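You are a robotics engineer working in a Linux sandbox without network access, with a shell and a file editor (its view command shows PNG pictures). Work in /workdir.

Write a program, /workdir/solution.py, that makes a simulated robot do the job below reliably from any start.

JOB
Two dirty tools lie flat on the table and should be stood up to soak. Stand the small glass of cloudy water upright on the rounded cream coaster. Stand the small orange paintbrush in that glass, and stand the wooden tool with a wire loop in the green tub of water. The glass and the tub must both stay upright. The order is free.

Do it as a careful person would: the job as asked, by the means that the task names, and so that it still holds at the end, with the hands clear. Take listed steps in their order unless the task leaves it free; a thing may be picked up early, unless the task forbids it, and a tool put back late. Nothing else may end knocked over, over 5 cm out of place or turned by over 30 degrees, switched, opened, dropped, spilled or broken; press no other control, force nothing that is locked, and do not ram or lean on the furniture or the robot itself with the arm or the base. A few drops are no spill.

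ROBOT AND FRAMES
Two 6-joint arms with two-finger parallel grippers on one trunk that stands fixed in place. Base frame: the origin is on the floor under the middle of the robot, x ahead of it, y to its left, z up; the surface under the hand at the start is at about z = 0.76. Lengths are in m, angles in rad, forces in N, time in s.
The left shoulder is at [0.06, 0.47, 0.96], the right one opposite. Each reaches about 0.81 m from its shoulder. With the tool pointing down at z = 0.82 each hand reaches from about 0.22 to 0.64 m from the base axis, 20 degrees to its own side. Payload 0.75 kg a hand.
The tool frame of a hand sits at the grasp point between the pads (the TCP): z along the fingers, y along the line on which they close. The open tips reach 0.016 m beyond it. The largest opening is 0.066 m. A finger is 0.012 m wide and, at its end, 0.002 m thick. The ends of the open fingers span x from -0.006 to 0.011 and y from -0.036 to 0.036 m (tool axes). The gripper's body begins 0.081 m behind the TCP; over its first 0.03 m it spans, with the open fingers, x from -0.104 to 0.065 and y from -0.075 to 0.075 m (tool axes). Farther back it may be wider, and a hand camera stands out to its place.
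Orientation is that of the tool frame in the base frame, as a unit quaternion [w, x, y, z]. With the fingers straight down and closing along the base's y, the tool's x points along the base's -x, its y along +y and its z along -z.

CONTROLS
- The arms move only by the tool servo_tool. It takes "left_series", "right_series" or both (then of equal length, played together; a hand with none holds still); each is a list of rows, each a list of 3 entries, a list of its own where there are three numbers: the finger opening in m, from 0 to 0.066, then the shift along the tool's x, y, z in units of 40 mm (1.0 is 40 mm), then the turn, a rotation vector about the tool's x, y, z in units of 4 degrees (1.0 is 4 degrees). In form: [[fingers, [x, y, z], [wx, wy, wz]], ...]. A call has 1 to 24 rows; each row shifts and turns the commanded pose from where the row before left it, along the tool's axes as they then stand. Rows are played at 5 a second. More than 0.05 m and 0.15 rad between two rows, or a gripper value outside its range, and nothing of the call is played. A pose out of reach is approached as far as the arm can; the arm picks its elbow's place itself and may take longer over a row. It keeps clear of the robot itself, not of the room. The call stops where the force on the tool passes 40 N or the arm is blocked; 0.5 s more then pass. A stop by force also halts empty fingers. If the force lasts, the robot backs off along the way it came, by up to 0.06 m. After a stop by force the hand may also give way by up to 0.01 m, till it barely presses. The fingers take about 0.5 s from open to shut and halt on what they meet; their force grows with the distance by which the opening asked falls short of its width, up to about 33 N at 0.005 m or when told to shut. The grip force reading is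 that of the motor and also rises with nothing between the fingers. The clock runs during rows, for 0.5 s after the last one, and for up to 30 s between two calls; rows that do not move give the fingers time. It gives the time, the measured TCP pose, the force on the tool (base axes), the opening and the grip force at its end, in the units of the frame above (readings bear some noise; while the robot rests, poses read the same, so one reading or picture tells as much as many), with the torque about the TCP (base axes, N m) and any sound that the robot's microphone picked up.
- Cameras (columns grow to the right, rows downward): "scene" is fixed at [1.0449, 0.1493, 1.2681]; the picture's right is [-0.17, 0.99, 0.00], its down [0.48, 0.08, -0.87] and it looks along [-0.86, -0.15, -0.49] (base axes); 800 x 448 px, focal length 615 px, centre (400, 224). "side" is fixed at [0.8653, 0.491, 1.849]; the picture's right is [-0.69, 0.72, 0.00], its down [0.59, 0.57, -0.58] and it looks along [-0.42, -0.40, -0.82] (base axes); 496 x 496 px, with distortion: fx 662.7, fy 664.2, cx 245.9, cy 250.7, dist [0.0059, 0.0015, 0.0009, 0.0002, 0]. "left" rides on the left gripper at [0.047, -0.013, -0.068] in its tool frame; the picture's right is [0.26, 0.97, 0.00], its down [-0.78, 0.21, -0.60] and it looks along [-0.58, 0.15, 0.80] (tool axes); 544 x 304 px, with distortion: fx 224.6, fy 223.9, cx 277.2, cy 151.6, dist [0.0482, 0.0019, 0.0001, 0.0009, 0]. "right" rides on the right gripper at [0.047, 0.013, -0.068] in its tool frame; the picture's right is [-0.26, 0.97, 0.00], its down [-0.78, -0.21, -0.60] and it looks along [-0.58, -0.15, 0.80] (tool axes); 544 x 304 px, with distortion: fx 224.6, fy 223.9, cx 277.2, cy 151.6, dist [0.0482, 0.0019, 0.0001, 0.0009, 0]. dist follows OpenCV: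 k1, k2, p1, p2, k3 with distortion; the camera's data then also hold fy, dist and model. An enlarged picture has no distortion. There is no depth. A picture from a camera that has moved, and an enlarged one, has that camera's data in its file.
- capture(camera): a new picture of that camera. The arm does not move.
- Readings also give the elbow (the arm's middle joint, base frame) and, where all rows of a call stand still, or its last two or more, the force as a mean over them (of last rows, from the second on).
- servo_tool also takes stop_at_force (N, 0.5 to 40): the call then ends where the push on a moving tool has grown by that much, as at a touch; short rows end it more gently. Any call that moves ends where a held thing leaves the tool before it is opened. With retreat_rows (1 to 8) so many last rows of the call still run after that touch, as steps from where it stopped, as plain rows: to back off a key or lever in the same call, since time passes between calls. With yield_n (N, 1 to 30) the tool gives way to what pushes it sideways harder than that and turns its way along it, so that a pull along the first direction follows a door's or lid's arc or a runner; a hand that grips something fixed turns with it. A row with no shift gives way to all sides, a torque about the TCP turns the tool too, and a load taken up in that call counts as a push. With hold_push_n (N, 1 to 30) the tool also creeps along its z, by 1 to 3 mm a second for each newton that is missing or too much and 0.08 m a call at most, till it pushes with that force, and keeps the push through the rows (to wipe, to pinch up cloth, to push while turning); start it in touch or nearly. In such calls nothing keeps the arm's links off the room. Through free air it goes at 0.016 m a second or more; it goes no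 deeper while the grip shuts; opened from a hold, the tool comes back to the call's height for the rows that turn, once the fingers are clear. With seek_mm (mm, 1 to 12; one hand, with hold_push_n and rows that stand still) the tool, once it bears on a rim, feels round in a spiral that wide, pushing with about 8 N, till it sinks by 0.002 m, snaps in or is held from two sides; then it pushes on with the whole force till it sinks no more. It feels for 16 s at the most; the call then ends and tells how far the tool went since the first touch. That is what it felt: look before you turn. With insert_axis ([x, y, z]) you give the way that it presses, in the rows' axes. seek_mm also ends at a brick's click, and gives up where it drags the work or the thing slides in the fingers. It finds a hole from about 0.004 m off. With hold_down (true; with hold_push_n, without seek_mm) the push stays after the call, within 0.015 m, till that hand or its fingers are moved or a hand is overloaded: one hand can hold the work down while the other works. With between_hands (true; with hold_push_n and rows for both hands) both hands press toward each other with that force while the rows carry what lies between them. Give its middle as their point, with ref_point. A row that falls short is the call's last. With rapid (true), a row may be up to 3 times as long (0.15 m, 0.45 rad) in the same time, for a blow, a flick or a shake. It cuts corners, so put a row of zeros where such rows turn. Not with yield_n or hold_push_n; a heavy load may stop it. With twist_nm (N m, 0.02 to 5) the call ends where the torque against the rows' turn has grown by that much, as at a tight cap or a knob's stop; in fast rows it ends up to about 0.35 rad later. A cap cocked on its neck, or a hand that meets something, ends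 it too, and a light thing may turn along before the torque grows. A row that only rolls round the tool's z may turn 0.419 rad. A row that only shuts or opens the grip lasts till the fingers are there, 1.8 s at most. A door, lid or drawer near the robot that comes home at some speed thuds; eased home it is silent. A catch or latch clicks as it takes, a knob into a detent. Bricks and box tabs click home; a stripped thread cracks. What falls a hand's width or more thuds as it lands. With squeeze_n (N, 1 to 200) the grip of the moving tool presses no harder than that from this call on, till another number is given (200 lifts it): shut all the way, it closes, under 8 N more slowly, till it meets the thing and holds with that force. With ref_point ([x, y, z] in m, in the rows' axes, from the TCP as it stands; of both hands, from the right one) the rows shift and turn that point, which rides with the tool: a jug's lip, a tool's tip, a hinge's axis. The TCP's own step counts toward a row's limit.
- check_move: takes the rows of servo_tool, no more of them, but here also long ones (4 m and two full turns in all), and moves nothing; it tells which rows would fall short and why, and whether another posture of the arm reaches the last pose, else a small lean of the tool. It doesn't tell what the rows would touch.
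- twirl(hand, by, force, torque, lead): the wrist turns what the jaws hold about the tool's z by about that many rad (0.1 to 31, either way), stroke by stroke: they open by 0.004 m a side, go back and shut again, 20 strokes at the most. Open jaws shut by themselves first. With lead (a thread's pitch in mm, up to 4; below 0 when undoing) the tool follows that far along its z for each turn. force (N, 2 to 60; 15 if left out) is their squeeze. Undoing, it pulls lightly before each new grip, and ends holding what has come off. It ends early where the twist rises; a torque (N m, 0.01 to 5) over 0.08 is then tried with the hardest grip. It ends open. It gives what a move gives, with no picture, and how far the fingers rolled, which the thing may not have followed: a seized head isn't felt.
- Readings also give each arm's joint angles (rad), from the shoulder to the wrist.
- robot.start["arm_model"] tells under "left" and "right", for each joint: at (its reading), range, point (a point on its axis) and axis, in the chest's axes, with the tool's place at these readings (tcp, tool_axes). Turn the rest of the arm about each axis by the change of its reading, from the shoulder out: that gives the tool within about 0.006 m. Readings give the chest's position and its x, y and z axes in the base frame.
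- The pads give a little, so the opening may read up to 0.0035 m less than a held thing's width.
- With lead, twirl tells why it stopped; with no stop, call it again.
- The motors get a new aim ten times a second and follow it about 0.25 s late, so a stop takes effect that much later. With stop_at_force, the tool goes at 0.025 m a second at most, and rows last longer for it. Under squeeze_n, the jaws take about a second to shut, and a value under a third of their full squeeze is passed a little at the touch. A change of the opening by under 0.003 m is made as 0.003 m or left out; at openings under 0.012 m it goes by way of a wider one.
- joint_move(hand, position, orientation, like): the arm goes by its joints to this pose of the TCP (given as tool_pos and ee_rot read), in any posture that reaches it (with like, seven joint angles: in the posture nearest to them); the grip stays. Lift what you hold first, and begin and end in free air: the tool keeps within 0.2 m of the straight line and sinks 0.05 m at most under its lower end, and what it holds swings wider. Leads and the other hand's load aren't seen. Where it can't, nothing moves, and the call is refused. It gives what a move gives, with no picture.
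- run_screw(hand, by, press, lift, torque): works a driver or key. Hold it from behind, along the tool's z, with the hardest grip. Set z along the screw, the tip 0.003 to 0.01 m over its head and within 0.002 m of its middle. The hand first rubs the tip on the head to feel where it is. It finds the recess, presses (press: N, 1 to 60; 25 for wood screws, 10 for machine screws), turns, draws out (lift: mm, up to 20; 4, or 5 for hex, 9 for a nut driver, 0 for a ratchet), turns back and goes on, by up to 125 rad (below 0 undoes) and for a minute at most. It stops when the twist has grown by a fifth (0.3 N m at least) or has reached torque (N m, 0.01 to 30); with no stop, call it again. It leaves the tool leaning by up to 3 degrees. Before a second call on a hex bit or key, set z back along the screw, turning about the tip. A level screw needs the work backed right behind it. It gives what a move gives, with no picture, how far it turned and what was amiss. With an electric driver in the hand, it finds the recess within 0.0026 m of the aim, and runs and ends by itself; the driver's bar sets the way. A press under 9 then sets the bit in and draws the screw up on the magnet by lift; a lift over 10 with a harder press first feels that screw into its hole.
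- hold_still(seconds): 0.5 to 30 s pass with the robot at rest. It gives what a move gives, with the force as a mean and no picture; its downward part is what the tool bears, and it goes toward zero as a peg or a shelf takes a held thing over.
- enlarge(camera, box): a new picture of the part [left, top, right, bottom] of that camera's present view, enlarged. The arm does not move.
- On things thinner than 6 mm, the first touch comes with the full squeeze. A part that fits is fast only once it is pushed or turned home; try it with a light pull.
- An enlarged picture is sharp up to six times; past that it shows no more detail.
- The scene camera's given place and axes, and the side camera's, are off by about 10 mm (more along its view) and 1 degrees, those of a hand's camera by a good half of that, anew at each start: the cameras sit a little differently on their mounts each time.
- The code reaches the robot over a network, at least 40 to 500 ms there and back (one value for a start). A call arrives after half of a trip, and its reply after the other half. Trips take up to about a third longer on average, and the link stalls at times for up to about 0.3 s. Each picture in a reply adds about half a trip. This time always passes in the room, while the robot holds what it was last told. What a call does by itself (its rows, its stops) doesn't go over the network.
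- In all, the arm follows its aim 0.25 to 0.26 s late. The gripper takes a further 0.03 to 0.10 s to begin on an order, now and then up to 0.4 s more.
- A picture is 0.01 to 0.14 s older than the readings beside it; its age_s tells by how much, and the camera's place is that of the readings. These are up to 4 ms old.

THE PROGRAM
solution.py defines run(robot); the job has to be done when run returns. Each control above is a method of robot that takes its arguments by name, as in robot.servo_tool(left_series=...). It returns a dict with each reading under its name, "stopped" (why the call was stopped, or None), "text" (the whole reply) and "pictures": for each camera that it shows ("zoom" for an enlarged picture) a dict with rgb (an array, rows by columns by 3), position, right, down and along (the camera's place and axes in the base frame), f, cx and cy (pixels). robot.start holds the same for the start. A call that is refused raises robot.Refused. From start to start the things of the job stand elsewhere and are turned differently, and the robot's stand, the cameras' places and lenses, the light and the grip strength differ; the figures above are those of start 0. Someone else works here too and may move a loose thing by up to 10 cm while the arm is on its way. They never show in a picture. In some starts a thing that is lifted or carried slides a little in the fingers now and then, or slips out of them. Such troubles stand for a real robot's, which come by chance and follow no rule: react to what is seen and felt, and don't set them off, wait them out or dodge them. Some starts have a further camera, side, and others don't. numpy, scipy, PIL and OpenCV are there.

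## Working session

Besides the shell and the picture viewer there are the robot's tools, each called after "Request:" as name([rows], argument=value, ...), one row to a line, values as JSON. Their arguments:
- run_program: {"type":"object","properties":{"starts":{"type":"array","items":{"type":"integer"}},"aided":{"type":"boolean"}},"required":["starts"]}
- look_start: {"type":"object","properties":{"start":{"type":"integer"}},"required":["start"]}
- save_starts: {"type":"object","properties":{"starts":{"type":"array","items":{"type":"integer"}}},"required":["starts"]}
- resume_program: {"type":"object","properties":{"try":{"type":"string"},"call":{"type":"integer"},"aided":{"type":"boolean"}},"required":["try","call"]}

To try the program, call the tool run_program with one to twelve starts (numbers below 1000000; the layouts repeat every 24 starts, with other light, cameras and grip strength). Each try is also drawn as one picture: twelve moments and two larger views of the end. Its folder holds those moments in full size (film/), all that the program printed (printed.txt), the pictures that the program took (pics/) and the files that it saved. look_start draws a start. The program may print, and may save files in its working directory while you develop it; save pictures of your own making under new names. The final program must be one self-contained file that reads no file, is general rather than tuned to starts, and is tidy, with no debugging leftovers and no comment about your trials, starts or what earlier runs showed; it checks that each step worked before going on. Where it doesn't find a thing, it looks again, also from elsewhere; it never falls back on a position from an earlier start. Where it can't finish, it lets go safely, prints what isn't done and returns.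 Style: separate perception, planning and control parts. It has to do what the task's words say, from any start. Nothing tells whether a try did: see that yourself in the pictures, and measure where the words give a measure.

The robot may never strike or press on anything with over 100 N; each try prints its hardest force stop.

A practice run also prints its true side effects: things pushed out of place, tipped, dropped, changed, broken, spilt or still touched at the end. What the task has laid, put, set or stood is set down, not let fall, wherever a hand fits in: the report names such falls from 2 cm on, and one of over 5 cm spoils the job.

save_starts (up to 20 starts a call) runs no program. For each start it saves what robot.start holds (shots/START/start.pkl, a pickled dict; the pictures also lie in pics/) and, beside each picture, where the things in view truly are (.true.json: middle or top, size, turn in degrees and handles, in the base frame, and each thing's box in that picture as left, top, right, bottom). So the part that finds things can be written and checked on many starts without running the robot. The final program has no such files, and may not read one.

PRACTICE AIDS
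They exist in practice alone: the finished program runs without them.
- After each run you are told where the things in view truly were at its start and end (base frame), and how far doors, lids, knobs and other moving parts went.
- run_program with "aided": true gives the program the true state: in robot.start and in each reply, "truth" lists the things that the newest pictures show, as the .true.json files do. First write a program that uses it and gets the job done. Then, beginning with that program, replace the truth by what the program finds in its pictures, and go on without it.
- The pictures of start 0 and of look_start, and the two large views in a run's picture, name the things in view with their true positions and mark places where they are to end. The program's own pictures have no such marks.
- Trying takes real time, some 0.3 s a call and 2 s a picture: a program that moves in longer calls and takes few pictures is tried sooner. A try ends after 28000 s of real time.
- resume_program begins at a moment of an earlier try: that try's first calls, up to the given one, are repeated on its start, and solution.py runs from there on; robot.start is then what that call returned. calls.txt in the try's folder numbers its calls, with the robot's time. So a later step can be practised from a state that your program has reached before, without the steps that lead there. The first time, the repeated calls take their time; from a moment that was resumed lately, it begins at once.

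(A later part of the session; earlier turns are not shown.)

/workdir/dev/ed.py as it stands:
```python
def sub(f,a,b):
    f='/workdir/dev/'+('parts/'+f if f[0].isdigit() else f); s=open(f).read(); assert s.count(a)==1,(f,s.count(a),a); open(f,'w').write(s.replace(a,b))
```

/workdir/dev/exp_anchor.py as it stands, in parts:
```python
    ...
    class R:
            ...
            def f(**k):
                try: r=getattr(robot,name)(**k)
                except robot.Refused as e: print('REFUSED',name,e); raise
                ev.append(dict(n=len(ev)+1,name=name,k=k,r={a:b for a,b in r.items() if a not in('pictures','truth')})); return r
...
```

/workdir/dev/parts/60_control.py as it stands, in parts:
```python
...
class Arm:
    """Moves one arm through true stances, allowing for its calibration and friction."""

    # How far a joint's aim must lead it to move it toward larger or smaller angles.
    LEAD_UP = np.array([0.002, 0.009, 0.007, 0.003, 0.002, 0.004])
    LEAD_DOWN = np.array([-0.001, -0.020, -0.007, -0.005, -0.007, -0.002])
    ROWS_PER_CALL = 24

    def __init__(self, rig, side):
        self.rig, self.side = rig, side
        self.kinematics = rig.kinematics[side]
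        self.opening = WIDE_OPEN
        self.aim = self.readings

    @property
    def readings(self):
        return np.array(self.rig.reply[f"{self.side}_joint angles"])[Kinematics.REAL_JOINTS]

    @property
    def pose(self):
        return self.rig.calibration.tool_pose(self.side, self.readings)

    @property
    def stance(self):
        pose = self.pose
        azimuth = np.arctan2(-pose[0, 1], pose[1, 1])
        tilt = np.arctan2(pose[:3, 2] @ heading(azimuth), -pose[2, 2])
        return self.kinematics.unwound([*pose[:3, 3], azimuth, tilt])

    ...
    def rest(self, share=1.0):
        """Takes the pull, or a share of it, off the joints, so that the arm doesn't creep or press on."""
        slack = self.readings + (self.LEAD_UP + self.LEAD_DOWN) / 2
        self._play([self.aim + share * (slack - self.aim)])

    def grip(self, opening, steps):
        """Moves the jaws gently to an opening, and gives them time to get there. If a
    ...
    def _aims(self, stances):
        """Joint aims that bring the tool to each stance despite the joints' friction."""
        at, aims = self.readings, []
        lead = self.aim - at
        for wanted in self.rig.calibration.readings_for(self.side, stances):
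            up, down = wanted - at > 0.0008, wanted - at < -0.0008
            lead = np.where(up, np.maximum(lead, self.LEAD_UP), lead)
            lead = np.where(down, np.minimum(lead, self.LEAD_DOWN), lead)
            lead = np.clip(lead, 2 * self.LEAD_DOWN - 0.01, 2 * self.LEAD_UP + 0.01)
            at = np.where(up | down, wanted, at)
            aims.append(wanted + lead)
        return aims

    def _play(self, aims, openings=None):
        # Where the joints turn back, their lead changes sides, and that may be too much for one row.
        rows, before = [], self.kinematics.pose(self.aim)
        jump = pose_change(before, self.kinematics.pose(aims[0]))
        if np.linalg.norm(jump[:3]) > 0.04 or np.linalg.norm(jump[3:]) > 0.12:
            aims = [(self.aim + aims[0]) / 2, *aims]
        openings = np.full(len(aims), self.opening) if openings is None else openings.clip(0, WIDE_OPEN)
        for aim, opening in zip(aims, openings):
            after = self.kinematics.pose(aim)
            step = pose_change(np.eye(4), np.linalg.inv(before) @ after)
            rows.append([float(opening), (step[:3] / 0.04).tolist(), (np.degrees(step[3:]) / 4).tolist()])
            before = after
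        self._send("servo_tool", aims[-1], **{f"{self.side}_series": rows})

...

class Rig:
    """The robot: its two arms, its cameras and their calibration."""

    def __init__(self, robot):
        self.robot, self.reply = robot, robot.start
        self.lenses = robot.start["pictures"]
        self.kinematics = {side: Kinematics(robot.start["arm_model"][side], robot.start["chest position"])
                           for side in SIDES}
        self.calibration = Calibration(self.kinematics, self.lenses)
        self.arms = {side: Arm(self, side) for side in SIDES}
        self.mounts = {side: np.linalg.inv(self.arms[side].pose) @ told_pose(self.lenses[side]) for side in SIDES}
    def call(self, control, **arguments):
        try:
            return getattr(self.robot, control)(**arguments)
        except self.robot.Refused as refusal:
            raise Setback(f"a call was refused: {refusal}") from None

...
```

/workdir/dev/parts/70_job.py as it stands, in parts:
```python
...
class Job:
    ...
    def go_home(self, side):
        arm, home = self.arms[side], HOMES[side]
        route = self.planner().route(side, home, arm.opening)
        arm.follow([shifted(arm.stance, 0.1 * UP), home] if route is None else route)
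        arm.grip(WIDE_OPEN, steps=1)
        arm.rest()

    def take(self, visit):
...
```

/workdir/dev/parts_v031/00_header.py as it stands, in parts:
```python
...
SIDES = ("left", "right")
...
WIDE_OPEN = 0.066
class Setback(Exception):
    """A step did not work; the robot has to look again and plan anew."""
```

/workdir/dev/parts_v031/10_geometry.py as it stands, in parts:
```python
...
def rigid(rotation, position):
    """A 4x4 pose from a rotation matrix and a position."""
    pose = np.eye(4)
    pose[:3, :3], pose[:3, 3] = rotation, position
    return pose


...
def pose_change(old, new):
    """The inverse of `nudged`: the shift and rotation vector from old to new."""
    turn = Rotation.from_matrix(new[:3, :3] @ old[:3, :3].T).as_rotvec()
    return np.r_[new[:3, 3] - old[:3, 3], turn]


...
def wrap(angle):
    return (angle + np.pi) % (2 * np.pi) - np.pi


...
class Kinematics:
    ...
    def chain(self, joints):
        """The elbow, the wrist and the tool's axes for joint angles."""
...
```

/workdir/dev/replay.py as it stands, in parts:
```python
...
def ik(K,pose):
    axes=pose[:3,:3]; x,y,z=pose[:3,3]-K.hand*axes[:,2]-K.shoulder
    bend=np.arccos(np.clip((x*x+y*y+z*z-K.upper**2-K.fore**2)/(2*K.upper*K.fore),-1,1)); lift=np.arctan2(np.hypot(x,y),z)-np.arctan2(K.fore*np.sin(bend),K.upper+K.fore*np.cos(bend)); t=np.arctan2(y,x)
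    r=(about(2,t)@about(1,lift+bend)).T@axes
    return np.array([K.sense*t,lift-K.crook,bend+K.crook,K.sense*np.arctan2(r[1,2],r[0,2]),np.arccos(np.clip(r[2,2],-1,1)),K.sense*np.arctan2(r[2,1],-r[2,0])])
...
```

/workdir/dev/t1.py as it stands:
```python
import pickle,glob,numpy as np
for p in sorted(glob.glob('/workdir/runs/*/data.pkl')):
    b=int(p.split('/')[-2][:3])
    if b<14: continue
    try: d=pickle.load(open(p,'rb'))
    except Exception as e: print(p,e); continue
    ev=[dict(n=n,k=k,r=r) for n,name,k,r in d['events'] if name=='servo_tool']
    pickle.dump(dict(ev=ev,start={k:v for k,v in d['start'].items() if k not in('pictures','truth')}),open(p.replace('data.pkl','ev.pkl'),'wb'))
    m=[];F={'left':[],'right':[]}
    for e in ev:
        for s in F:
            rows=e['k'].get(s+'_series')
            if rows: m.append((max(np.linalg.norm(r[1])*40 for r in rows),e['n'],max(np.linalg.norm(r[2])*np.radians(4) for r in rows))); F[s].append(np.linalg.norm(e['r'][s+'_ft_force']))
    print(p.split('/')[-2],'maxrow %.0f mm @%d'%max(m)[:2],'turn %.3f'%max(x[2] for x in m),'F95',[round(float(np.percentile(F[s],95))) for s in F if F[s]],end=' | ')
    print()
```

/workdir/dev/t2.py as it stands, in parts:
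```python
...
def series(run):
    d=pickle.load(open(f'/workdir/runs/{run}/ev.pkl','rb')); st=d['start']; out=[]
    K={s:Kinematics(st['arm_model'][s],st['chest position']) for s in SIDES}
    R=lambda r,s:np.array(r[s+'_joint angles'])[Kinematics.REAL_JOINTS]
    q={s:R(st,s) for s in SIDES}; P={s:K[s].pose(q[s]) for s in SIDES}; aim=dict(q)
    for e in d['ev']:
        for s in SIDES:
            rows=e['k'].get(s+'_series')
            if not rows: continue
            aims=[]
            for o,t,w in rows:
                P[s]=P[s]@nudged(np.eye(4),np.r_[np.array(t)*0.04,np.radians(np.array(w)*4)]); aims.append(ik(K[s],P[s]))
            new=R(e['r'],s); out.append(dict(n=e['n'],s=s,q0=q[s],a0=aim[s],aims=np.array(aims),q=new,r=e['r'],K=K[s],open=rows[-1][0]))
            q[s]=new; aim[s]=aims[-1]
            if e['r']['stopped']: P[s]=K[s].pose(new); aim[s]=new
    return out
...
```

```bash
cd /workdir/dev && python3 - <<'E'
from ed import sub
sub('t2.py',"""    for e in d['ev']:
""","""    for e in d['ev']:
        if 'position' in e['k']:
            s=e['k']['hand']; P[s]=rigid(Rotation.from_quat(np.roll(e['k']['orientation'],-1)).as_matrix(),e['k']['position']); aim[s]=ik(K[s],P[s]); q[s]=R(e['r'],s)
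""")
E
cat > t4.py <<'E'
from t2 import *
np.set_printoptions(linewidth=200,suppress=True,precision=0)
import glob
UU=[[] for _ in range(6)];DD=[[] for _ in range(6)]
for p in sorted(glob.glob('/workdir/runs/%s*/ev.pkl'%sys.argv[1])):
    run=p.split('/')[-2]; S=series(run)
    for s in SIDES:
        up=[[] for _ in range(6)]; dn=[[] for _ in range(6)]
        for e in S:
            if e['n']<7 or e['s']!=s or e['r']['stopped'] or len(e['aims'])<6 or e['r'][s+'_tool_pos'][2]<0.80: continue
            last=e['aims'][-1]-e['aims'][-5]; mv=e['q']-e['q0']; lead=wrap(e['aims'][-1]-e['q'])
            for j in range(6):
                if last[j]>0.015 and mv[j]>0.02: up[j].append(lead[j]); UU[j].append(lead[j])
                if last[j]<-0.015 and mv[j]<-0.02: dn[j].append(lead[j]); DD[j].append(lead[j])
        print(run,s[0],*[np.array([f(u) for u in x])*1e3 for f in(np.median,np.std) for x in(up,dn)])
print(*[np.array([f(u) for u in x])*1e3 for f in(np.median,np.std) for x in(UU,DD)])
E
python3 t4.py 038; python3 t2.py 038_start272 135 160 | cut -c1-130
```

```text
038_start11 l [ 5. -3. -0.  2.  4.  9.] [ -2. -39. -14.  -5.  -5.  -3.] [2. 3. 4. 3. 4. 4.] [1. 6. 4. 3. 5. 3.]
038_start11 r [ 2. -3.  1.  4.  4.  4.] [ -4. -43. -16.  -3.  -5.  -4.] [1. 3. 3. 4. 5. 4.] [2. 7. 6. 3. 5. 3.]
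038_start132 l [ 2. -4.  7.  5. -2.  6.] [ -3. -39. -11.  -2.  -9.  -5.] [2. 2. 5. 3. 4. 4.] [3. 8. 5. 4. 5. 4.]
038_start132 r [ 2. -4.  4.  2.  2.  5.] [ -3. -45. -14.  -4.  -6.  -3.] [2. 2. 5. 4. 5. 4.] [2. 7. 7. 3. 4. 3.]
038_start161 l [ 5. -4.  5.  6.  1.  8.] [ -2. -46. -10.  -5.  -7.  -5.] [2. 3. 3. 3. 5. 3.] [2. 6. 6. 3. 4. 4.]
038_start161 r [ 2. -1.  2.  2.  4.  9.] [ -2. -41. -20.  -6.  -6.  -2.] [2. 3. 3. 3. 4. 4.] [1. 6. 8. 1. 3. 3.]
038_start272 l [ 3. -5.  1.  7.  2.  3.] [ -3. -39. -14.  -6.  -4.  -3.] [2. 3. 4. 3. 5. 4.] [2. 7. 5. 3. 4. 4.]
038_start272 r [ 5. -4.  1.  3.  5.  8.] [ -4. -41. -19.  -4.  -7.  -1.] [2. 4. 6. 3. 6. 4.] [2. 6. 8. 2. 5. 3.]
[ 3. -4.  2.  4.  3.  6.] [ -3. -42. -15.  -5.  -6.  -3.] [2. 3. 5. 4. 5. 4.] [2. 7. 7. 3. 5. 4.]
135 1 moved [ 0. -1.  9.  0. -4.  0.] lead [ 1. -5. -9. -1.  1.  1.] z 0.9450
136 6 moved [  0.  45.  40. -10. -70.  12.] lead [ 4. -9.  5. -3. -9.  5.] z 0.9114
137 9 moved [  0. -16. -61.   7.  89. -16.] lead [  4. -47.  -9.  -5.  -3.   2.] z 0.9363
138 2 moved [  3. -33.   0.  -7.  -5.   5.] lead [  2. -42. -10.   2.  -7.   3.] z 0.9533
139 2 moved [-2. 18. -2.  9. -4.  2.] lead [ -0.  -3. -10.   1.  -4.   1.] z 0.9445
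140 2 moved [  0.   0.  -2.  -2.   7. -10.] lead [  0. -32.  -8.  -5.  -1.   5.] z 0.9453
141 12 moved [ -336.    14.   -62.   187.    18. -1009.] lead [ -5.  -0. -23.   7.   5.  -5.] z 0.9569
142 1 moved [-2.  1.  8.  0. -2. -2.] lead [ 3. -7. -8. -1. -1.  3.] z 0.9534
143 6 moved [ -2.  26.  46.   3. -80.  -9.] lead [ -1.  -7.   6.   5. -11.   1.] z 0.9270
144 9 moved [  0. -10. -61.   2.  82.   6.] lead [ -1. -46. -16.   2.   5.   6.] z 0.9503
145 2 moved [ -2. -24. -13.  -4.   9.   3.] lead [  1. -48. -11.  -2.  -1.   6.] z 0.9663
146 11 moved [ 234.  312. -424.  -24.  179.   73.] lead [  6.   0. -32.  -5.  14.   9.] z 0.9292
147 1 moved [ 0.  3.  0.  0. -1.  0.] lead [ 1. -9.  0. -1. -2.  1.] z 0.9262
148 3 moved [  0.   0.  75.   3. -86.   0.] lead [  6. -25.  -1.   0.  -2.   4.] z 0.9042
149 9 moved [  5.   0. -87.  -5.  98.   4.] lead [  4. -36. -15.   5.   3.   3.] z 0.9302
150 2 moved [ -1.   0. -14.   4.   7.  -2.] lead [ -1. -48. -10.   3.  -2.  -1.] z 0.9348
151 2 moved [ -2. -14.  26.  -2. -19.  -2.] lead [  0. -45. -13.  -5.   6.   7.] z 0.9350
152 2 moved [  2.  25. -29.  -7.  24.   2.] lead [  2. -14.  -5.   2.  -4.   8.] z 0.9301
153 17 moved [  40. -393.  588. -304. -270. 1148.] lead [  5. -42.  -0.  -5.   2.  14.] z 0.9647
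154 1 moved [ 0.  0.  5.  0. -2.  2.] lead [ 1. -5. -5. -1. -1. -1.] z 0.9634
155 3 moved [  0.  19.  54.  -8. -80.  28.] lead [  5.  -9.   8.  -9. -11.   8.] z 0.9394
156 9 moved [  0. -21. -54.  12.  76. -28.] lead [  5. -40. -19.  -9.   8.   2.] z 0.9643
157 2 moved [  3. -22. -12.  -7.   9.   2.] lead [  5. -38. -19.  -6.   5.   6.] z 0.9794
158 9 moved [-223.  351. -574.  188.  251. -477.] lead [ -0.   6. -43.   3.  21.  -1.] z 0.9669
159 1 moved [ 0.  3. 15.  2. -7.  0.] lead [  1.  -9. -15.  -3.   4.   1.] z 0.9603
160 3 moved [  0.  -2.  84.  -2. -87.   2.] lead [  3. -28.  -9.  -7.   0.  13.] z 0.9358
```

```bash
cd /workdir/dev && cat > t5.py <<'E'
from t2 import *
np.set_printoptions(linewidth=200,suppress=True,precision=1)
import glob
D={}
for p in sorted(glob.glob('/workdir/runs/%s*/ev.pkl'%sys.argv[1])):
    for e in series(p.split('/')[-2]):
        s=e['s']
        if e['n']<7 or e['r']['stopped'] or len(e['aims'])<3 or e['r'][s+'_tool_pos'][2]<0.80: continue
        last=e['aims'][-1]-e['aims'][-3]; mv=e['q']-e['q0']; lead=wrap(e['aims'][-1]-e['q']); K=e['K']
        el,wr,ax=K.chain(e['q']); r=lambda p:np.hypot(*(p-K.shoulder)[:2]); tcp=K.pose(e['q'])[:3,3]
        for j in range(6):
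            sg=np.sign(last[j])
            if abs(last[j])>0.004 and mv[j]*sg>0.01: D.setdefault((j,sg),[]).append((lead[j],r(el),r(wr),r(tcp),abs(last[j]),len(e['aims'])))
for k in sorted(D):
    A=np.array(D[k]); y=A[:,0]*1e3; out=[k,len(A),'med %.1f sd %.1f'%(np.median(y),y.std())]
    for cols in([2],[1,2,3],[4],[1,2,3,4]):
        X=np.c_[np.ones(len(A)),A[:,cols]]; c=np.linalg.lstsq(X,y,rcond=None)[0]; out+=['|',c,'%.1f'%(y-X@c).std()]
    if k[0] in(1,2): print(*out)
    else: print(*out[:3],*out[9:12])
A=np.array(D[1,-1]); print(np.percentile(A[:,2],[0,10,50,90,100])*100)
E
python3 t5.py 038
```

```text
(0, np.float64(-1.0)) 76 med -2.8 sd 2.3 | [ -2.5 -18.9] 2.2
(0, np.float64(1.0)) 66 med 2.6 sd 2.1 | [ 2.3 56. ] 2.1
(1, np.float64(-1.0)) 109 med -42.3 sd 6.5 | [ -6.3 -82. ] 3.0 | [ -3.    3.8 -57.4 -30.9] 2.9 | [-42.4  58.7] 6.5 | [ -3.   -0.7 -58.3 -27.8 -18.8] 2.9
(1, np.float64(1.0)) 152 med -4.0 sd 3.3 | [  1.7 -11.5] 3.3 | [ -4.  -25.8  -3.8  13.5] 3.3 | [-4.6 23.2] 3.3 | [ 17.6  43.  -73.    8.2  50.6] 3.1
(2, np.float64(-1.0)) 200 med -14.5 sd 7.5 | [  3.6 -37.3] 7.3 | [ 11.   30.8 -44.2 -19.3] 7.3 | [-12.1 -76.1] 6.7 | [ -45.4 -153.1  142.4  -12.5  -74.4] 6.7
(2, np.float64(1.0)) 183 med 2.3 sd 5.4 | [0.2 4.3] 5.4 | [ -2.6  -4.2 -17.2  26.8] 5.4 | [ 1.5 25.1] 5.4 | [ -0.4  10.5 -22.   20.5  23.1] 5.4
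(3, np.float64(-1.0)) 66 med -4.8 sd 3.2 | [-5.3 26.3] 3.2
(3, np.float64(1.0)) 80 med 3.7 sd 3.8 | [ 2.  79.1] 3.6
(4, np.float64(-1.0)) 155 med -6.2 sd 4.8 | [ -4.9 -52.3] 4.6
(4, np.float64(1.0)) 208 med 2.5 sd 5.3 | [ -0.2 100.3] 5.0
(5, np.float64(-1.0)) 126 med -3.2 sd 4.2 | [ -2.2 -16.8] 4.2
(5, np.float64(1.0)) 115 med 6.3 sd 4.1 | [6.1 9.3] 4.1
[22.8 31.5 44.4 48.6 52.1]
```

```bash
cd /workdir/dev && cat > t6.py <<'E'
from t2 import *
np.set_printoptions(linewidth=200,suppress=True,precision=0)
import glob
for p in sorted(glob.glob('/workdir/runs/*/ev.pkl')):
    S=series(p.split('/')[-2])
    for i,e in enumerate(S):
        if e['r']['stopped']:
            def mid(T):
                o=[]
                for f in T:
                    if f['s']!=e['s'] or f['r']['stopped'] or len(f['aims'])<6: continue
                    last=f['aims'][-1]-f['aims'][-5]
                    if abs(last[1])>0.015 and abs(last[2])>0.015:
                        o.append(wrap(f['aims'][-1]-f['q'])*1e3-np.where(last>0,[3,-4,2,4,3,6],[-3,-41,-14,-5,-6,-3]))
                return np.median(o,0) if o else None
            print(p[14:26],e['n'],e['s'][0],str(e['r']['stopped'])[:45],'| before',mid(S[:i]),'after',mid(S[i+1:]))
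E
python3 t6.py
```

```text
015_start18/ 373 r stopped in row 9 (right hand): the held thing | before [ 2. 14.  2. -9. -2.  1.] after [-2. 21.  3.  6. -2. -5.]
015_start21/ 324 l stopped in row 9 (left hand): the held thing  | before [ 1. 11.  7. -4. -2. -2.] after [ 3. 19. -3. -8.  4.  6.]
015_start22/ 118 l stopped in row 1 (left hand): the held thing  | before [ 1. 16.  3. -4. -1.  1.] after [ 2. 25. -2.  1.  3.  1.]
015_start22/ 310 r stopped in row 7 (right hand): the held thing | before [ 0. 15.  1. -3. -2.  2.] after [-1. 19.  4.  3. -1. -2.]
016_start121 186 r stopped in row 19 (right hand): the held thin | before [ 1. 17.  3. -5. -1.  2.] after [-1. 24.  1.  7.  3. -4.]
016_start125 178 r stopped in row 4 (right hand): the force on t | before [ 0. 15.  6. -0.  1. -3.] after [ 6. 12.  6. -2.  4.  2.]
016_start129 310 r stopped in row 6 (right hand): the force on t | before [-5. 11. -4.  7. 13. -5.] after [-5. 21.  2.  8.  5. -3.]
016_start129 499 r stopped in row 4 (right hand): the force on t | before [-5. 14. -1.  8. 10. -5.] after [-4. 22. -3.  6.  7. -1.]
016_start129 545 r stopped in row 5 (right hand): the force on t | before [-5. 15. -1.  7.  9. -5.] after [-7. 22. -6.  7. 10. -1.]
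018_start129 181 r stopped in row 5 (right hand): the held thing | before [ -3.  12. -14.   5.  13.  -7.] after [-1. 22. 10.  6. -4. -3.]
018_start131 304 r stopped in row 17 (right hand): the held thin | before [ 2. 13.  3. -3.  4.  0.] after [-0. 23.  5. -3.  1.  5.]
019_start134 320 r stopped in row 7 (right hand): the held thing | before [ 4. 20.  4. -1. -2.  1.] after [  9.  30.  -9. -12.  -1.   8.]
020_start140 338 l stopped in row 10 (left hand): the held thing | before [-1.  9.  9.  5.  1. -3.] after [ 2. 24.  3. -3. -2.  0.]
020_start144 384 l stopped in row 5 (left hand): the held thing  | before [ 2. 16.  6. -2. -5. -1.] after [ 0. 21. -7. -6.  8.  2.]
021_start148 120 r stopped in row 13 (right hand): the held thin | before [ 0. 13.  4. -4. -1.  1.] after [ 3. 19.  2.  0.  6.  8.]
021_start155 248 r stopped in row 9 (right hand): the held thing | before [ 0. 14.  8. -7. -5.  0.] after [ 2. 20.  1. -0.  2.  1.]
022_start158 250 r stopped in row 5 (right hand): the held thing | before [ 1. 14.  2. -8.  0.  3.] after [ 3. 25.  2. -5. -1.  4.]
022_start158 399 r stopped in row 5 (right hand): the held thing | before [ 2. 16.  3. -7.  0.  4.] after [ 2. 22. -1. -8. -1.  3.]
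027_start246 123 l stopped in row 9 (left hand): the held thing  | before [ 1.  3. 15. 10. -7. -1.] after [ 1. 21. -0. -1.  1. -1.]
027_start246 228 l stopped in row 6 (left hand): the force on th | before [ 1. 14.  8.  6. -1.  1.] after [ 1. 20. -0.  4. -1. -2.]
027_start246 275 l stopped in row 3 (left hand): the held thing  | before [ 1. 14.  5.  7.  0.  0.] after [ 1. 20. -0.  3. -3. -2.]
028_start171 191 l stopped in row 5 (left hand): the held thing  | before [-0. 13.  8.  0. -2.  0.] after [-1.  3. 13.  0. -2.  3.]
```

```bash
cd /workdir/dev && cp parts_v031/60_control.py parts/60_control.py && python3 - <<'E'
from ed import sub
sub('60_control.py','''    # How far a joint's aim must lead it to move it toward larger or smaller angles.
    LEAD_UP = np.array([0.002, 0.009, 0.007, 0.003, 0.002, 0.004])
    LEAD_DOWN = np.array([-0.001, -0.020, -0.007, -0.005, -0.007, -0.002])
''','''    # How far a joint's aim must lead it, against friction and weight, to move it toward larger or smaller angles.
    LEAD_UP = np.array([0.003, -0.004, 0.002, 0.004, 0.003, 0.006])
    LEAD_DOWN = np.array([-0.003, -0.041, -0.014, -0.005, -0.006, -0.003])
    SPARE_LEAD = (LEAD_UP - LEAD_DOWN) / 3 + 0.01
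''')
sub('60_control.py','''        self.opening = WIDE_OPEN
        self.aim = self.readings
''','''        self.opening = WIDE_OPEN
        self.aim = self.slack
''')
sub('60_control.py','''    @property
    def pose(self):''','''    @property
    def slack(self):
        """The aim at which the joints pull neither way."""
        return self.readings + (self.LEAD_UP + self.LEAD_DOWN) / 2

    @property
    def pose(self):''')
sub('60_control.py','''        slack = self.readings + (self.LEAD_UP + self.LEAD_DOWN) / 2
        self._play([self.aim + share * (slack - self.aim)])
''','''        self._play([self.aim + share * (self.slack - self.aim)])

    def anchor(self):
        """Gives the arm its aim as an absolute pose, in free air. Rows only add to the
        aim, and at the start or after a stop it is not exactly known."""
        pose = self.kinematics.pose(self.aim)
        orientation = np.roll(Rotation.from_matrix(pose[:3, :3]).as_quat(), 1)
        with suppress(Setback):
            self._send("joint_move", self.aim, hand=self.side, position=pose[:3, 3].tolist(),
                       orientation=orientation.tolist(), like=self.rig.reply[f"{self.side}_joint angles"])
''')
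sub('60_control.py','''np.clip(lead, 2 * self.LEAD_DOWN - 0.01, 2 * self.LEAD_UP + 0.01)''','''np.clip(lead, self.LEAD_DOWN - self.SPARE_LEAD, self.LEAD_UP + self.SPARE_LEAD)''')
s=open('parts/60_control.py').read()
a=s.index('    def _play(self'); b=s.index('\n\nclass Rig')
s=s[:a]+'''    def _rows(self, start, end, opening):
        """The row from one aim to the next, or several where that is too far for one."""
        step = pose_change(np.eye(4), np.linalg.inv(self.kinematics.pose(start)) @ self.kinematics.pose(end))
        if np.linalg.norm(step[:3]) > 0.04 or np.linalg.norm(step[3:]) > 0.12:
            middle = (start + end) / 2
            return self._rows(start, middle, opening) + self._rows(middle, end, opening)
        return [[float(opening), (step[:3] / 0.04).tolist(), (np.degrees(step[3:]) / 4).tolist()]]

    def _play(self, aims, openings=None):
        openings = np.full(len(aims), self.opening) if openings is None else openings.clip(0, WIDE_OPEN)
        rows = [row for leg in zip([self.aim, *aims], aims, openings) for row in self._rows(*leg)]
        for first in range(0, len(rows), self.ROWS_PER_CALL):
            self._send("servo_tool", aims[-1], **{f"{self.side}_series": rows[first:first + self.ROWS_PER_CALL]})

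    def _send(self, control, aim, **arguments):
        reply = self.rig.reply = self.rig.call(control, **arguments)
        self.aim = self.slack if reply["stopped"] else aim
        if reply["stopped"]:
            raise Setback(f"the {self.side} arm stopped: {reply['stopped']}")
'''+s[b:]
open('parts/60_control.py','w').write(s)
sub('70_job.py','''        arm.grip(WIDE_OPEN, steps=1)
        arm.rest()''','''        arm.grip(WIDE_OPEN, steps=1)
        arm.anchor()
        arm.rest()''')
sub('t1.py',"if name=='servo_tool']","if name in('servo_tool','joint_move')]")
sub('t1.py',"if b<14: continue","if b<39: continue")
sub('t2.py',"P[s]=K[s].pose(new); aim[s]=new","aim[s]=new+(Arm.LEAD_UP+Arm.LEAD_DOWN)/2; P[s]=K[s].pose(aim[s])")
E
./build.sh recorder.py; diff -r parts parts_v031 | grep -c '^[<>]'; awk 'length>120' parts/*.py; cat lib.py | head -20
```

```text
unused: ['_time']
53
import glob
exec(''.join(open(f).read()+'\n\n' for f in sorted(glob.glob('/workdir/dev/parts/*.py'))))
from common import *
def stance_pose(s): return rigid(stance_axes(s),s[:3])
def pose_of(P): 
    R=np.array([P['right'],P['down'],P['along']]).T
    return rigid(Rotation.from_matrix(R).as_matrix(),P['position'])
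def undist(P):
    if 'dist' not in P: return P
    K=np.array([[P['f'],0,P['cx']-.5],[0,P['fy'],P['cy']-.5],[0,0,1]]); f=P['f']*1.03
    K2=np.array([[f,0,P['cx']-.5],[0,f,P['cy']-.5],[0,0,1]])
    return dict(P,rgb=cv2.undistort(P['rgb'],K,np.array(P['dist']),None,K2),f=f)
def tool_of(r,h):
    q=r[h+'_ee_rot']; return rigid(Rotation.from_quat(q[1:]+q[:1]).as_matrix(),r[h+'_tool_pos'])
def unpack(vs):
    out=[]
    for d in vs:
        R=d['told']; tiles=[dict(rgb=cv2.imdecode(png,1)[...,::-1 if png.ravel()[0]==255 else 1],f=l[0,0],cx=l[0,2]+.5,cy=l[1,2]+.5,right=R[:3,0],down=R[:3,1],along=R[:3,2],position=R[:3,3]) for png,l in d['pics']]
        v=View(d['camera'],tiles,d.get('depth',1),d['joints'],d.get('openings',dict(left=0.066,right=0.066))); v.pose=d['pose']; v.ntiles=len(tiles)
        out.append(v)
```

Request:
run_program(starts=[272,132,161,129], aided=true)

```text
start 272: the program ran to its end; ended at 580 s after 558 calls; force stops 0; side effects: none; picture: runs/039_start272/film.png
truly, at the start (base frame, m): small glass middle [0.536, -0.139, 0.785], turned -151.0 degrees; round clay coaster middle [0.398, 0.067, 0.764], turned -78.0 degrees; small paintbrush middle [0.447, -0.07, 0.762], turned -109.0 degrees; wire loop tool middle [0.301, -0.165, 0.766], turned 178.0 degrees; clay reclaim tub middle [0.543, 0.09, 0.793], turned -164.0 degrees; clear plastic film middle [0.388, 0.201, 0.773], its own corners [[0.304, 0.271, 0.76], [0.291, 0.151, 0.76], [0.472, 0.131, 0.76], [0.486, 0.248, 0.76]], 99% lying open; clear parts tray middle [0.386, 0.195, 0.769], turned -90.0 degrees; instruction leaflet middle [0.377, 0.189, 0.76], its own corners [[0.288, 0.247, 0.76], [0.308, 0.109, 0.76], [0.466, 0.132, 0.76], [0.446, 0.27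, 0.76]], 100% lying open; used paper towel middle [0.344, 0.397, 0.765], its own corners [[0.296, 0.427, 0.763], [0.342, 0.34, 0.765], [0.392, 0.366, 0.763], [0.347, 0.454, 0.764]], 100% lying open; used paper towel middle [0.335, 0.421, 0.77], its own corners [[0.29, 0.483, 0.769], [0.352, 0.345, 0.768], [0.379, 0.359, 0.771], [0.317, 0.497, 0.771]], 90% lying open
truly, at the end (base frame, m): small glass middle [0.397, 0.069, 0.793], turned -145.0 degrees; round clay coaster middle [0.398, 0.067, 0.764], turned -78.0 degrees; small paintbrush middle [0.398, 0.08, 0.81], turned -84.0 degrees; wire loop tool middle [0.549, 0.07, 0.815], turned 108.0 degrees; clay reclaim tub middle [0.543, 0.09, 0.793], turned -164.0 degrees; wheel head middle [0.408, 0.546, 0.841], turned -90.0 degrees; wheel speed dial middle [0.412, 0.481, 0.799], turned to 0.0 degrees (shut 0.0, open 180.0); used paper towel middle [0.335, 0.421, 0.77], its own corners [[0.29, 0.483, 0.769], [0.352, 0.345, 0.768], [0.379, 0.359, 0.771], [0.317, 0.497, 0.771]], 90% lying open; used paper towel middle [0.344, 0.397, 0.765], its own corners [[0.296, 0.427, 0.763], [0.342, 0.34, 0.765], [0.392, 0.366, 0.763], [0.347, 0.454, 0.764]], 100% lying open; splash pan middle [0.408, 0.546, 0.827], turned -79.0 degrees; cardboard box middle [0.426, 0.486, 0.801], turned -71.0 degrees; vase shaping guide middle [0.366, 0.467, 0.767], turned -90.0 degrees; bowl shaping guide middle [0.381, 0.481, 0.767], turned -90.0 degrees; mini pottery wheel middle [0.408, 0.546, 0.796], turned -79.0 degrees; smeared foil scrap middle [0.291, 0.529, 0.764], its own corners [[0.269, 0.557, 0.763], [0.275, 0.497, 0.763], [0.313, 0.501, 0.763], [0.307, 0.561, 0.763]], 100% lying open; clay comb middle [0.34, 0.544, 0.764], turned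 -90.0 degrees
truly, parts that move: wheel speed dial turns from 0 (shut) to 180 (open) degrees: 0 at the start, 0 to 0 on the way, 0 at the end; wheel spindle turns from 0 (shut) to 360 (open) degrees: -0 at the start, -0 to -0 on the way, -0 at the end
Trying again: the paintbrush is not where it was.
Trying again: the left arm stopped: stopped in row 6 (left hand): the held thing left the tool; the commanded pose is now the measured one.

start 132: the program ran to its end; ended at 339 s after 325 calls; force stops 0; side effects: none; picture: runs/039_start132/film.png
truly, at the start (base frame, m): small glass middle [0.587, -0.118, 0.785], turned -62.0 degrees; round clay coaster middle [0.418, 0.069, 0.764], turned 150.0 degrees; small paintbrush middle [0.46, -0.045, 0.762], turned -81.0 degrees; wire loop tool middle [0.311, -0.036, 0.766], turned -163.0 degrees; clay reclaim tub middle [0.638, 0.101, 0.793], turned 91.0 degrees; clear plastic film middle [0.388, 0.201, 0.773], its own corners [[0.304, 0.271, 0.76], [0.291, 0.151, 0.76], [0.472, 0.131, 0.76], [0.486, 0.248, 0.76]], 99% lying open; clear parts tray middle [0.386, 0.195, 0.769], turned -90.0 degrees; instruction leaflet middle [0.377, 0.189, 0.76], its own corners [[0.288, 0.247, 0.76], [0.308, 0.109, 0.76], [0.466, 0.132, 0.76], [0.446, 0.27, 0.76]], 100% lying open; used paper towel middle [0.344, 0.397, 0.765], its own corners [[0.296, 0.428, 0.763], [0.341, 0.34, 0.765], [0.392, 0.366, 0.763], [0.347, 0.454, 0.764]], 100% lying open; used paper towel middle [0.334, 0.421, 0.77], its own corners [[0.289, 0.483, 0.769], [0.352, 0.345, 0.768], [0.379, 0.359, 0.771], [0.316, 0.497, 0.771]], 90% lying open; lid middle [0.672, 0.209, 0.88], turned -96.0 degrees; clay mould tube middle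 [0.521, 0.395, 0.784], turned -90.0 degrees; wheel speed dial middle [0.412, 0.481, 0.799], turned to 0.0 degrees (shut 0.0, open 180.0); vase shaping guide middle [0.366, 0.467, 0.767], turned -90.0 degrees; vitamin bottle middle [0.672, 0.209, 0.823], turned -96.0 degrees; cardboard box middle [0.426, 0.486, 0.801], turned -71.0 degrees
truly, at the end (base frame, m): small glass middle [0.42, 0.068, 0.793], turned -47.0 degrees; round clay coaster middle [0.418, 0.069, 0.764], turned 150.0 degrees; small paintbrush middle [0.428, 0.075, 0.81], turned -146.0 degrees; wire loop tool middle [0.658, 0.097, 0.815], turned 165.0 degrees; clay reclaim tub middle [0.637, 0.101, 0.793], turned 91.0 degrees; wheel head middle [0.408, 0.546, 0.841], turned -90.0 degrees; wheel speed dial middle [0.412, 0.481, 0.799], turned to 0.0 degrees (shut 0.0, open 180.0); used paper towel middle [0.334, 0.421, 0.77], its own corners [[0.289, 0.483, 0.769], [0.352, 0.345, 0.768], [0.379, 0.359, 0.771], [0.316, 0.497, 0.771]], 90% lying open; splash pan middle [0.408, 0.546, 0.827], turned -79.0 degrees; used paper towel middle [0.344, 0.397, 0.765], its own corners [[0.296, 0.428, 0.763], [0.341, 0.34, 0.765], [0.392, 0.366, 0.763], [0.347, 0.454, 0.764]], 100% lying open; cardboard box middle [0.426, 0.486, 0.801], turned -71.0 degrees; vase shaping guide middle [0.366, 0.467, 0.767], turned -90.0 degrees; bowl shaping guide middle [0.381, 0.482, 0.767], turned -90.0 degrees; mini pottery wheel middle [0.408, 0.546, 0.796], turned -79.0 degrees; clay mould tube middle [0.521, 0.395, 0.784], turned -90.0 degrees; smeared foil scrap middle [0.291, 0.529, 0.764], its own corners [[0.269, 0.557, 0.763], [0.275, 0.497, 0.763], [0.313, 0.501, 0.763], [0.307, 0.561, 0.763]], 100% lying open
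truly, parts that move: wheel speed dial turns from 0 (shut) to 180 (open) degrees: 0 at the start, 0 to 0 on the way, 0 at the end; tea light carton lid turns from 0 (shut) to 170 (open) degrees: -0 at the start, -0 to -0 on the way, -0 at the end

start 161: the program ran to its end; ended at 659 s after 722 calls; force stops 0; side effects: none; picture: runs/039_start161/film.png
truly, at the start (base frame, m): small glass middle [0.622, -0.121, 0.785], turned -141.0 degrees; round clay coaster middle [0.329, -0.055, 0.764], turned -112.0 degrees; small paintbrush middle [0.517, -0.132, 0.762], turned -115.0 degrees; wire loop tool middle [0.514, -0.261, 0.766], turned -86.0 degrees; clay reclaim tub middle [0.557, 0.116, 0.793], turned 65.0 degrees; clear plastic film middle [0.388, 0.101, 0.773], its own corners [[0.304, 0.171, 0.76], [0.291, 0.051, 0.76], [0.472, 0.031, 0.76], [0.486, 0.148, 0.76]], 99% lying open; clear parts tray middle [0.386, 0.095, 0.769], turned -90.0 degrees; instruction leaflet middle [0.377, 0.089, 0.76], its own corners [[0.288, 0.147, 0.76], [0.308, 0.009, 0.76], [0.466, 0.032, 0.76], [0.446, 0.17, 0.76]], 100% lying open; used paper towel middle [0.344, 0.297, 0.765], its own corners [[0.296, 0.327, 0.763], [0.342, 0.24, 0.765], [0.392, 0.266, 0.763], [0.347, 0.354, 0.764]], 100% lying open; used paper towel middle [0.335, 0.321, 0.77], its own corners [[0.29, 0.383, 0.769], [0.352, 0.245, 0.768], [0.379, 0.259, 0.771], [0.317, 0.397, 0.771]], 90% lying open; lid middle [0.672, 0.109, 0.88], turned -96.0 degrees; wheel speed dial middle [0.412, 0.381, 0.799], turned to 0.0 degrees (shut 0.0, open 180.0); vase shaping guide middle [0.366, 0.367, 0.767], turned -90.0 degrees; cardboard box middle [0.426, 0.386, 0.801], turned -71.0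 degrees; bowl shaping guide middle [0.381, 0.381, 0.767], turned -90.0 degrees; vitamin bottle middle [0.672, 0.109, 0.823], turned -96.0 degrees
truly, at the end (base frame, m): small glass middle [0.331, -0.052, 0.793], turned -155.0 degrees; round clay coaster middle [0.329, -0.055, 0.764], turned -112.0 degrees; small paintbrush middle [0.341, -0.051, 0.81], turned 175.0 degrees; wire loop tool middle [0.566, 0.099, 0.813], turned 114.0 degrees; clay reclaim tub middle [0.557, 0.116, 0.793], turned 65.0 degrees; wheel head middle [0.408, 0.446, 0.841], turned -90.0 degrees; splash pan middle [0.408, 0.446, 0.827], turned -79.0 degrees; wheel speed dial middle [0.412, 0.381, 0.799], turned to 0.0 degrees (shut 0.0, open 180.0); mini pottery wheel middle [0.408, 0.446, 0.796], turned -79.0 degrees; cardboard box middle [0.426, 0.386, 0.801], turned -71.0 degrees; used paper towel middle [0.335, 0.321, 0.77], its own corners [[0.29, 0.383, 0.769], [0.352, 0.245, 0.768], [0.379, 0.259, 0.771], [0.317, 0.397, 0.771]], 90% lying open; vase shaping guide middle [0.366, 0.367, 0.767], turned -90.0 degrees; bowl shaping guide middle [0.381, 0.381, 0.767], turned -90.0 degrees; smeared foil scrap middle [0.291, 0.429, 0.764], its own corners [[0.269, 0.457, 0.763], [0.275, 0.397, 0.763], [0.313, 0.401, 0.763], [0.307, 0.461, 0.763]], 100% lying open; clay comb middle [0.34, 0.444, 0.764], turned -90.0 degrees; used paper towel middle [0.344, 0.297, 0.765], its own corners [[0.296, 0.327, 0.763], [0.342, 0.24, 0.765], [0.392, 0.266, 0.763], [0.347, 0.354, 0.764]], 100% lying open
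truly, parts that move: wheel speed dial turns from 0 (shut) to 180 (open) degrees: 0 at the start, 0 to 0 on the way, 0 at the end; wheel spindle turns from 0 (shut) to 360 (open) degrees: -0 at the start, -0 to -0 on the way, -0 at the end
Trying again: the paintbrush is not where it was.
Trying again: the right arm stopped: stopped in row 14 (right hand): the held thing left the tool; the commanded pose is now the measured one.
Trying again: the right arm stopped: stopped in row 11 (right hand): the held thing left the tool; the commanded pose is now the measured one.

start 129: the program ran to its end; ended at 396 s after 381 calls; force stops 1, the hardest at 40 N; side effects: none; picture: runs/039_start129/film.png
truly, at the start (base frame, m): small glass middle [0.548, -0.192, 0.785], turned -98.0 degrees; round clay coaster middle [0.328, -0.02, 0.764], turned -117.0 degrees; small paintbrush middle [0.498, -0.269, 0.762], turned 59.0 degrees; wire loop tool middle [0.316, -0.309, 0.766], turned 5.0 degrees; clay reclaim tub middle [0.556, 0.056, 0.793], turned -19.0 degrees; clear plastic film middle [0.388, 0.101, 0.773], its own corners [[0.304, 0.171, 0.76], [0.291, 0.051, 0.76], [0.472, 0.031, 0.76], [0.486, 0.148, 0.76]], 99% lying open; clear parts tray middle [0.386, 0.095, 0.769], turned -90.0 degrees; instruction leaflet middle [0.377, 0.089, 0.76], its own corners [[0.288, 0.147, 0.76], [0.308, 0.009, 0.76], [0.466, 0.032, 0.76], [0.446, 0.17, 0.76]], 100% lying open; lid middle [0.672, 0.109, 0.88], turned -96.0 degrees; used paper towel middle [0.344, 0.297, 0.765], its own corners [[0.296, 0.328, 0.763], [0.341, 0.24, 0.765], [0.392, 0.266, 0.763], [0.347, 0.354, 0.764]], 100% lying open; used paper towel middle [0.334, 0.321, 0.77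], its own corners [[0.289, 0.383, 0.769], [0.352, 0.245, 0.768], [0.379, 0.259, 0.771], [0.316, 0.397, 0.771]], 90% lying open; vitamin bottle middle [0.672, 0.109, 0.823], turned -96.0 degrees; clay mould tube middle [0.521, 0.295, 0.784], turned -90.0 degrees; wheel speed dial middle [0.412, 0.381, 0.799], turned to 0.0 degrees (shut 0.0, open 180.0); vase shaping guide middle [0.366, 0.367, 0.767], turned -90.0 degrees; cardboard box middle [0.426, 0.386, 0.801], turned -71.0 degrees
truly, at the end (base frame, m): small glass middle [0.334, -0.021, 0.793], turned -104.0 degrees; round clay coaster middle [0.328, -0.02, 0.764], turned -118.0 degrees; small paintbrush middle [0.328, -0.012, 0.81], turned -47.0 degrees; wire loop tool middle [0.555, 0.065, 0.816], turned -119.0 degrees; clay reclaim tub middle [0.548, 0.044, 0.793], turned -20.0 degrees; wheel head middle [0.408, 0.446, 0.841], turned -90.0 degrees; splash pan middle [0.408, 0.446, 0.827], turned -79.0 degrees; wheel speed dial middle [0.412, 0.381, 0.799], turned to 0.0 degrees (shut 0.0, open 180.0); mini pottery wheel middle [0.408, 0.446, 0.796], turned -79.0 degrees; cardboard box middle [0.426, 0.386, 0.801], turned -71.0 degrees; vase shaping guide middle [0.366, 0.367, 0.767], turned -90.0 degrees; used paper towel middle [0.334, 0.321, 0.77], its own corners [[0.289, 0.383, 0.769], [0.352, 0.245, 0.768], [0.379, 0.259, 0.771], [0.316, 0.397, 0.771]], 90% lying open; bowl shaping guide middle [0.381, 0.382, 0.767], turned -90.0 degrees; clay comb middle [0.34, 0.444, 0.764], turned -90.0 degrees; smeared foil scrap middle [0.291, 0.429, 0.764], its own corners [[0.269, 0.457, 0.763], [0.275, 0.397, 0.763], [0.313, 0.401, 0.763], [0.307, 0.461, 0.763]], 100% lying open; used paper towel middle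 [0.344, 0.297, 0.765], its own corners [[0.296, 0.328, 0.763], [0.341, 0.24, 0.765], [0.392, 0.266, 0.763], [0.347, 0.354, 0.764]], 100% lying open
truly, parts that move: wheel speed dial turns from 0 (shut) to 180 (open) degrees: 0 at the start, 0 to 0 on the way, 0 at the end; wheel spindle turns from 0 (shut) to 360 (open) degrees: -0 at the start, -0 to -0 on the way, -0 at the end
Trying again: the right arm stopped: stopped in row 7 (right hand): the held thing left the tool; the commanded pose is now the measured one.
```

```bash
cd /workdir/dev && python3 t1.py; python3 t4.py 039 | tail -9; python3 an.py 039; grep -h "touched\|lowered" ../runs/039_*/notes.txt | sed 's/^[^]]*] //' | tr -s ' ' | tr '\n' ';'
```

```text
039_start129 maxrow 36 mm @253 turn 0.112 F95 [26, 24] | 
039_start132 maxrow 34 mm @123 turn 0.096 F95 [31, 29] | 
039_start161 maxrow 32 mm @252 turn 0.095 F95 [26, 27] | 
039_start272 maxrow 38 mm @384 turn 0.095 F95 [29, 24] | 
039_start129 l [ 3. -1.  3.  5.  7.  8.] [ -3. -33. -16.  -5. -10.  -4.] [1. 2. 4. 2. 3. 3.] [1. 8. 3. 1. 5. 3.]
039_start129 r [  2. -30.  29.   6.   2.   6.] [ -2. -60.  14.  -2.  -7.  -3.] [ 2. 21. 22. 69. 10. 31.] [ 4. 15. 45. 27. 14. 65.]
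039_start132 l [ 2. -5.  4.  3.  4.  4.] [ -4. -41. -16.  -3.  -7.  -4.] [2. 4. 2. 4. 4. 6.] [ 3. 12.  6.  6.  4.  4.]
039_start132 r [ 1. -3. -2.  7.  3.  5.] [ -4. -33. -18.  -4. -10.  -5.] [2. 3. 8. 3. 4. 6.] [ 2. 14.  4.  5.  6.  4.]
039_start161 l [ 5. -4.  3.  6.  4.  7.] [ -4. -42. -17.  -3.  -8.  -4.] [2. 3. 3. 4. 4. 3.] [ 1. 11.  5.  3.  5.  2.]
039_start161 r [ 3. -3. -1.  5.  4.  5.] [ -2. -46. -18.  -3.  -6.  -4.] [2. 3. 4. 4. 4. 6.] [ 3. 11.  4.  5.  4.  4.]
039_start272 l [ 1. -4.  1.  7.  2.  2.] [ -3. -43. -17.  -1.  -7.  -6.] [2. 5. 4. 3. 4. 3.] [ 3. 13.  7.  2.  3.  3.]
039_start272 r [ 3. -6.  3.  7.  3.  5.] [ -3. -40. -15.  -2.  -6.  -6.] [2. 4. 3. 6. 4. 4.] [ 2. 12.  7.  4.  4.  3.]
[ 3. -4.  2.  6.  3.  5.] [ -3. -45. -15.  -2.  -7.  -4.] [ 2.  9. 12. 30.  5. 14.] [ 3. 15. 18. 11.  7. 27.]
039_start129  gr gr pr wr
     fit {'scene': 1, 'side': 1, 'left': 6, 'right': 6}
     120 LET_GO the right arm stopped: stopped in row 7 (right hand):
     234 touched [2.7 0.6 -5.1] fz 11.50
     260 L30 hand paint cert 7.95 shift [0.8 3.9 -5.8] 9.66 err [2.2 -3.5 0.6] 7.40
     308 touched [4.5 3.3 -4.9] fz 17.50
     309 STOPPED stopped in row 3 (right hand): the force on the tool
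     340 L44 hand wire cert 3.87 shift [7.2 1.8 -13.3] 17.23 err [2.2 -7.9 2.4] 1.10
     347 wire loop tool [-6. -9. 0.]
     347 clay reclaim tub [-6. -9. 0.]
039_start132  gr pl wl
039_start161  gr pr wr~ wl pr~ pr pr pr~ pr
     185 paintbrush [52. 0. 0.]
     190 LET_GO the paintbrush is not where it was
     463 LET_GO the right arm stopped: stopped in row 14 (right hand)
     536 LET_GO the right arm stopped: stopped in row 11 (right hand)
039_start272  gr pr wr~ wl wl pr~ pr
     122 L7 hand glass cert 2.43 shift [11. -0.2 22.8] 0.98 err [3.9 -3.8 0.1] 0.75
     176 paintbrush [22. -4. 0.]
     177 paintbrush [34. -5. 0.]
     181 LET_GO the paintbrush is not where it was
     240 L27 hand wire cert 2.92 shift [1.2 -2.4 9.4] 10.18 err [4.1 -0.7 -0.4] 1.99
     313 LET_GO the left arm stopped: stopped in row 6 (left hand): t
touched [ 1.7 2.9 -0. ] fz 5.40;lowered True off [ 1.7 2.9 -0. ] fz 5.40;touched [ 2.7 0.6 -5.1] fz 11.50;lowered True off [ 3.3 -0.9 -5.1] fz -6.60;touched [ 4.5 3.3 -4.9] fz 17.50;lowered True off [ -9. 0.6 -15.2] fz -1.50;touched [ 0.8 0.3 -0.1] fz 1.90;lowered True off [ 0.8 0.3 -0.1] fz 1.90;touched [ 0.9 -1.1 -1. ] fz 4.30;lowered True off [-1.1 -0.6 0.4] fz -7.00;touched [ 0.7 0.7 -1.1] fz 4.90;lowered True off [-0.5 0. 1.1] fz -6.50;touched [ 0.6 2. -0.3] fz 4.40;lowered True off [ 0.6 2. -0.3] fz 4.40;touched [ 1.8 -0.2 -0.5] fz 2.20;touched [1. 1.5 2.4] fz 6.20;lowered True off [1. 1.5 2.4] fz 6.20;touched [ 0.7 -0.7 -0.4] fz 7.40;lowered True off [-0.7 0.1 -0.2] fz 5.00;touched [ 2. -0.4 1. ] fz 6.80;touched [ 1.8 -0. -0.7] fz 6.30;lowered True off [ 1.8 -0. -0.7] fz 6.30;touched [ 1.1 0.3 -1.4] fz 6.40;touched [-0.2 0.3 0.6] fz 3.50;touched [0.3 0.1 0.6] fz 6.50;touched [1.6 0.5 0. ] fz 5.10;lowered True off [1.6 0.5 0. ] fz 5.10;touched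 [ 1.1 2. -0.8] fz 5.60;lowered True off [ 0.1 0. -1.1] fz 4.80;touched [-0.6 1.2 -0.2] fz 3.70;lowered True off [-0.6 1.2 -0.2] fz 3.70;touched [ 0.2 0.2 -1.5] fz 5.10;touched [ 0.7 2. -0.2] fz 3.50;lowered True off [ 0.7 2. -0.2] fz 3.50;touched [-0.2 -0.6 -1. ] fz 6.70;touched [ 1.6 -0. -2.1] fz 6.00;lowered True off [0.2 0.4 0.1] fz 7.20;touched [-0. 0.4 0.3] fz 6.00;touched [1.2 1. 0.5] fz 3.90;lowered True off [1.2 1. 0.5] fz 3.90;touched [ 0.5 -1. -2. ] fz 6.80;lowered True off [0.8 0.7 1.2] fz -8.20;
```

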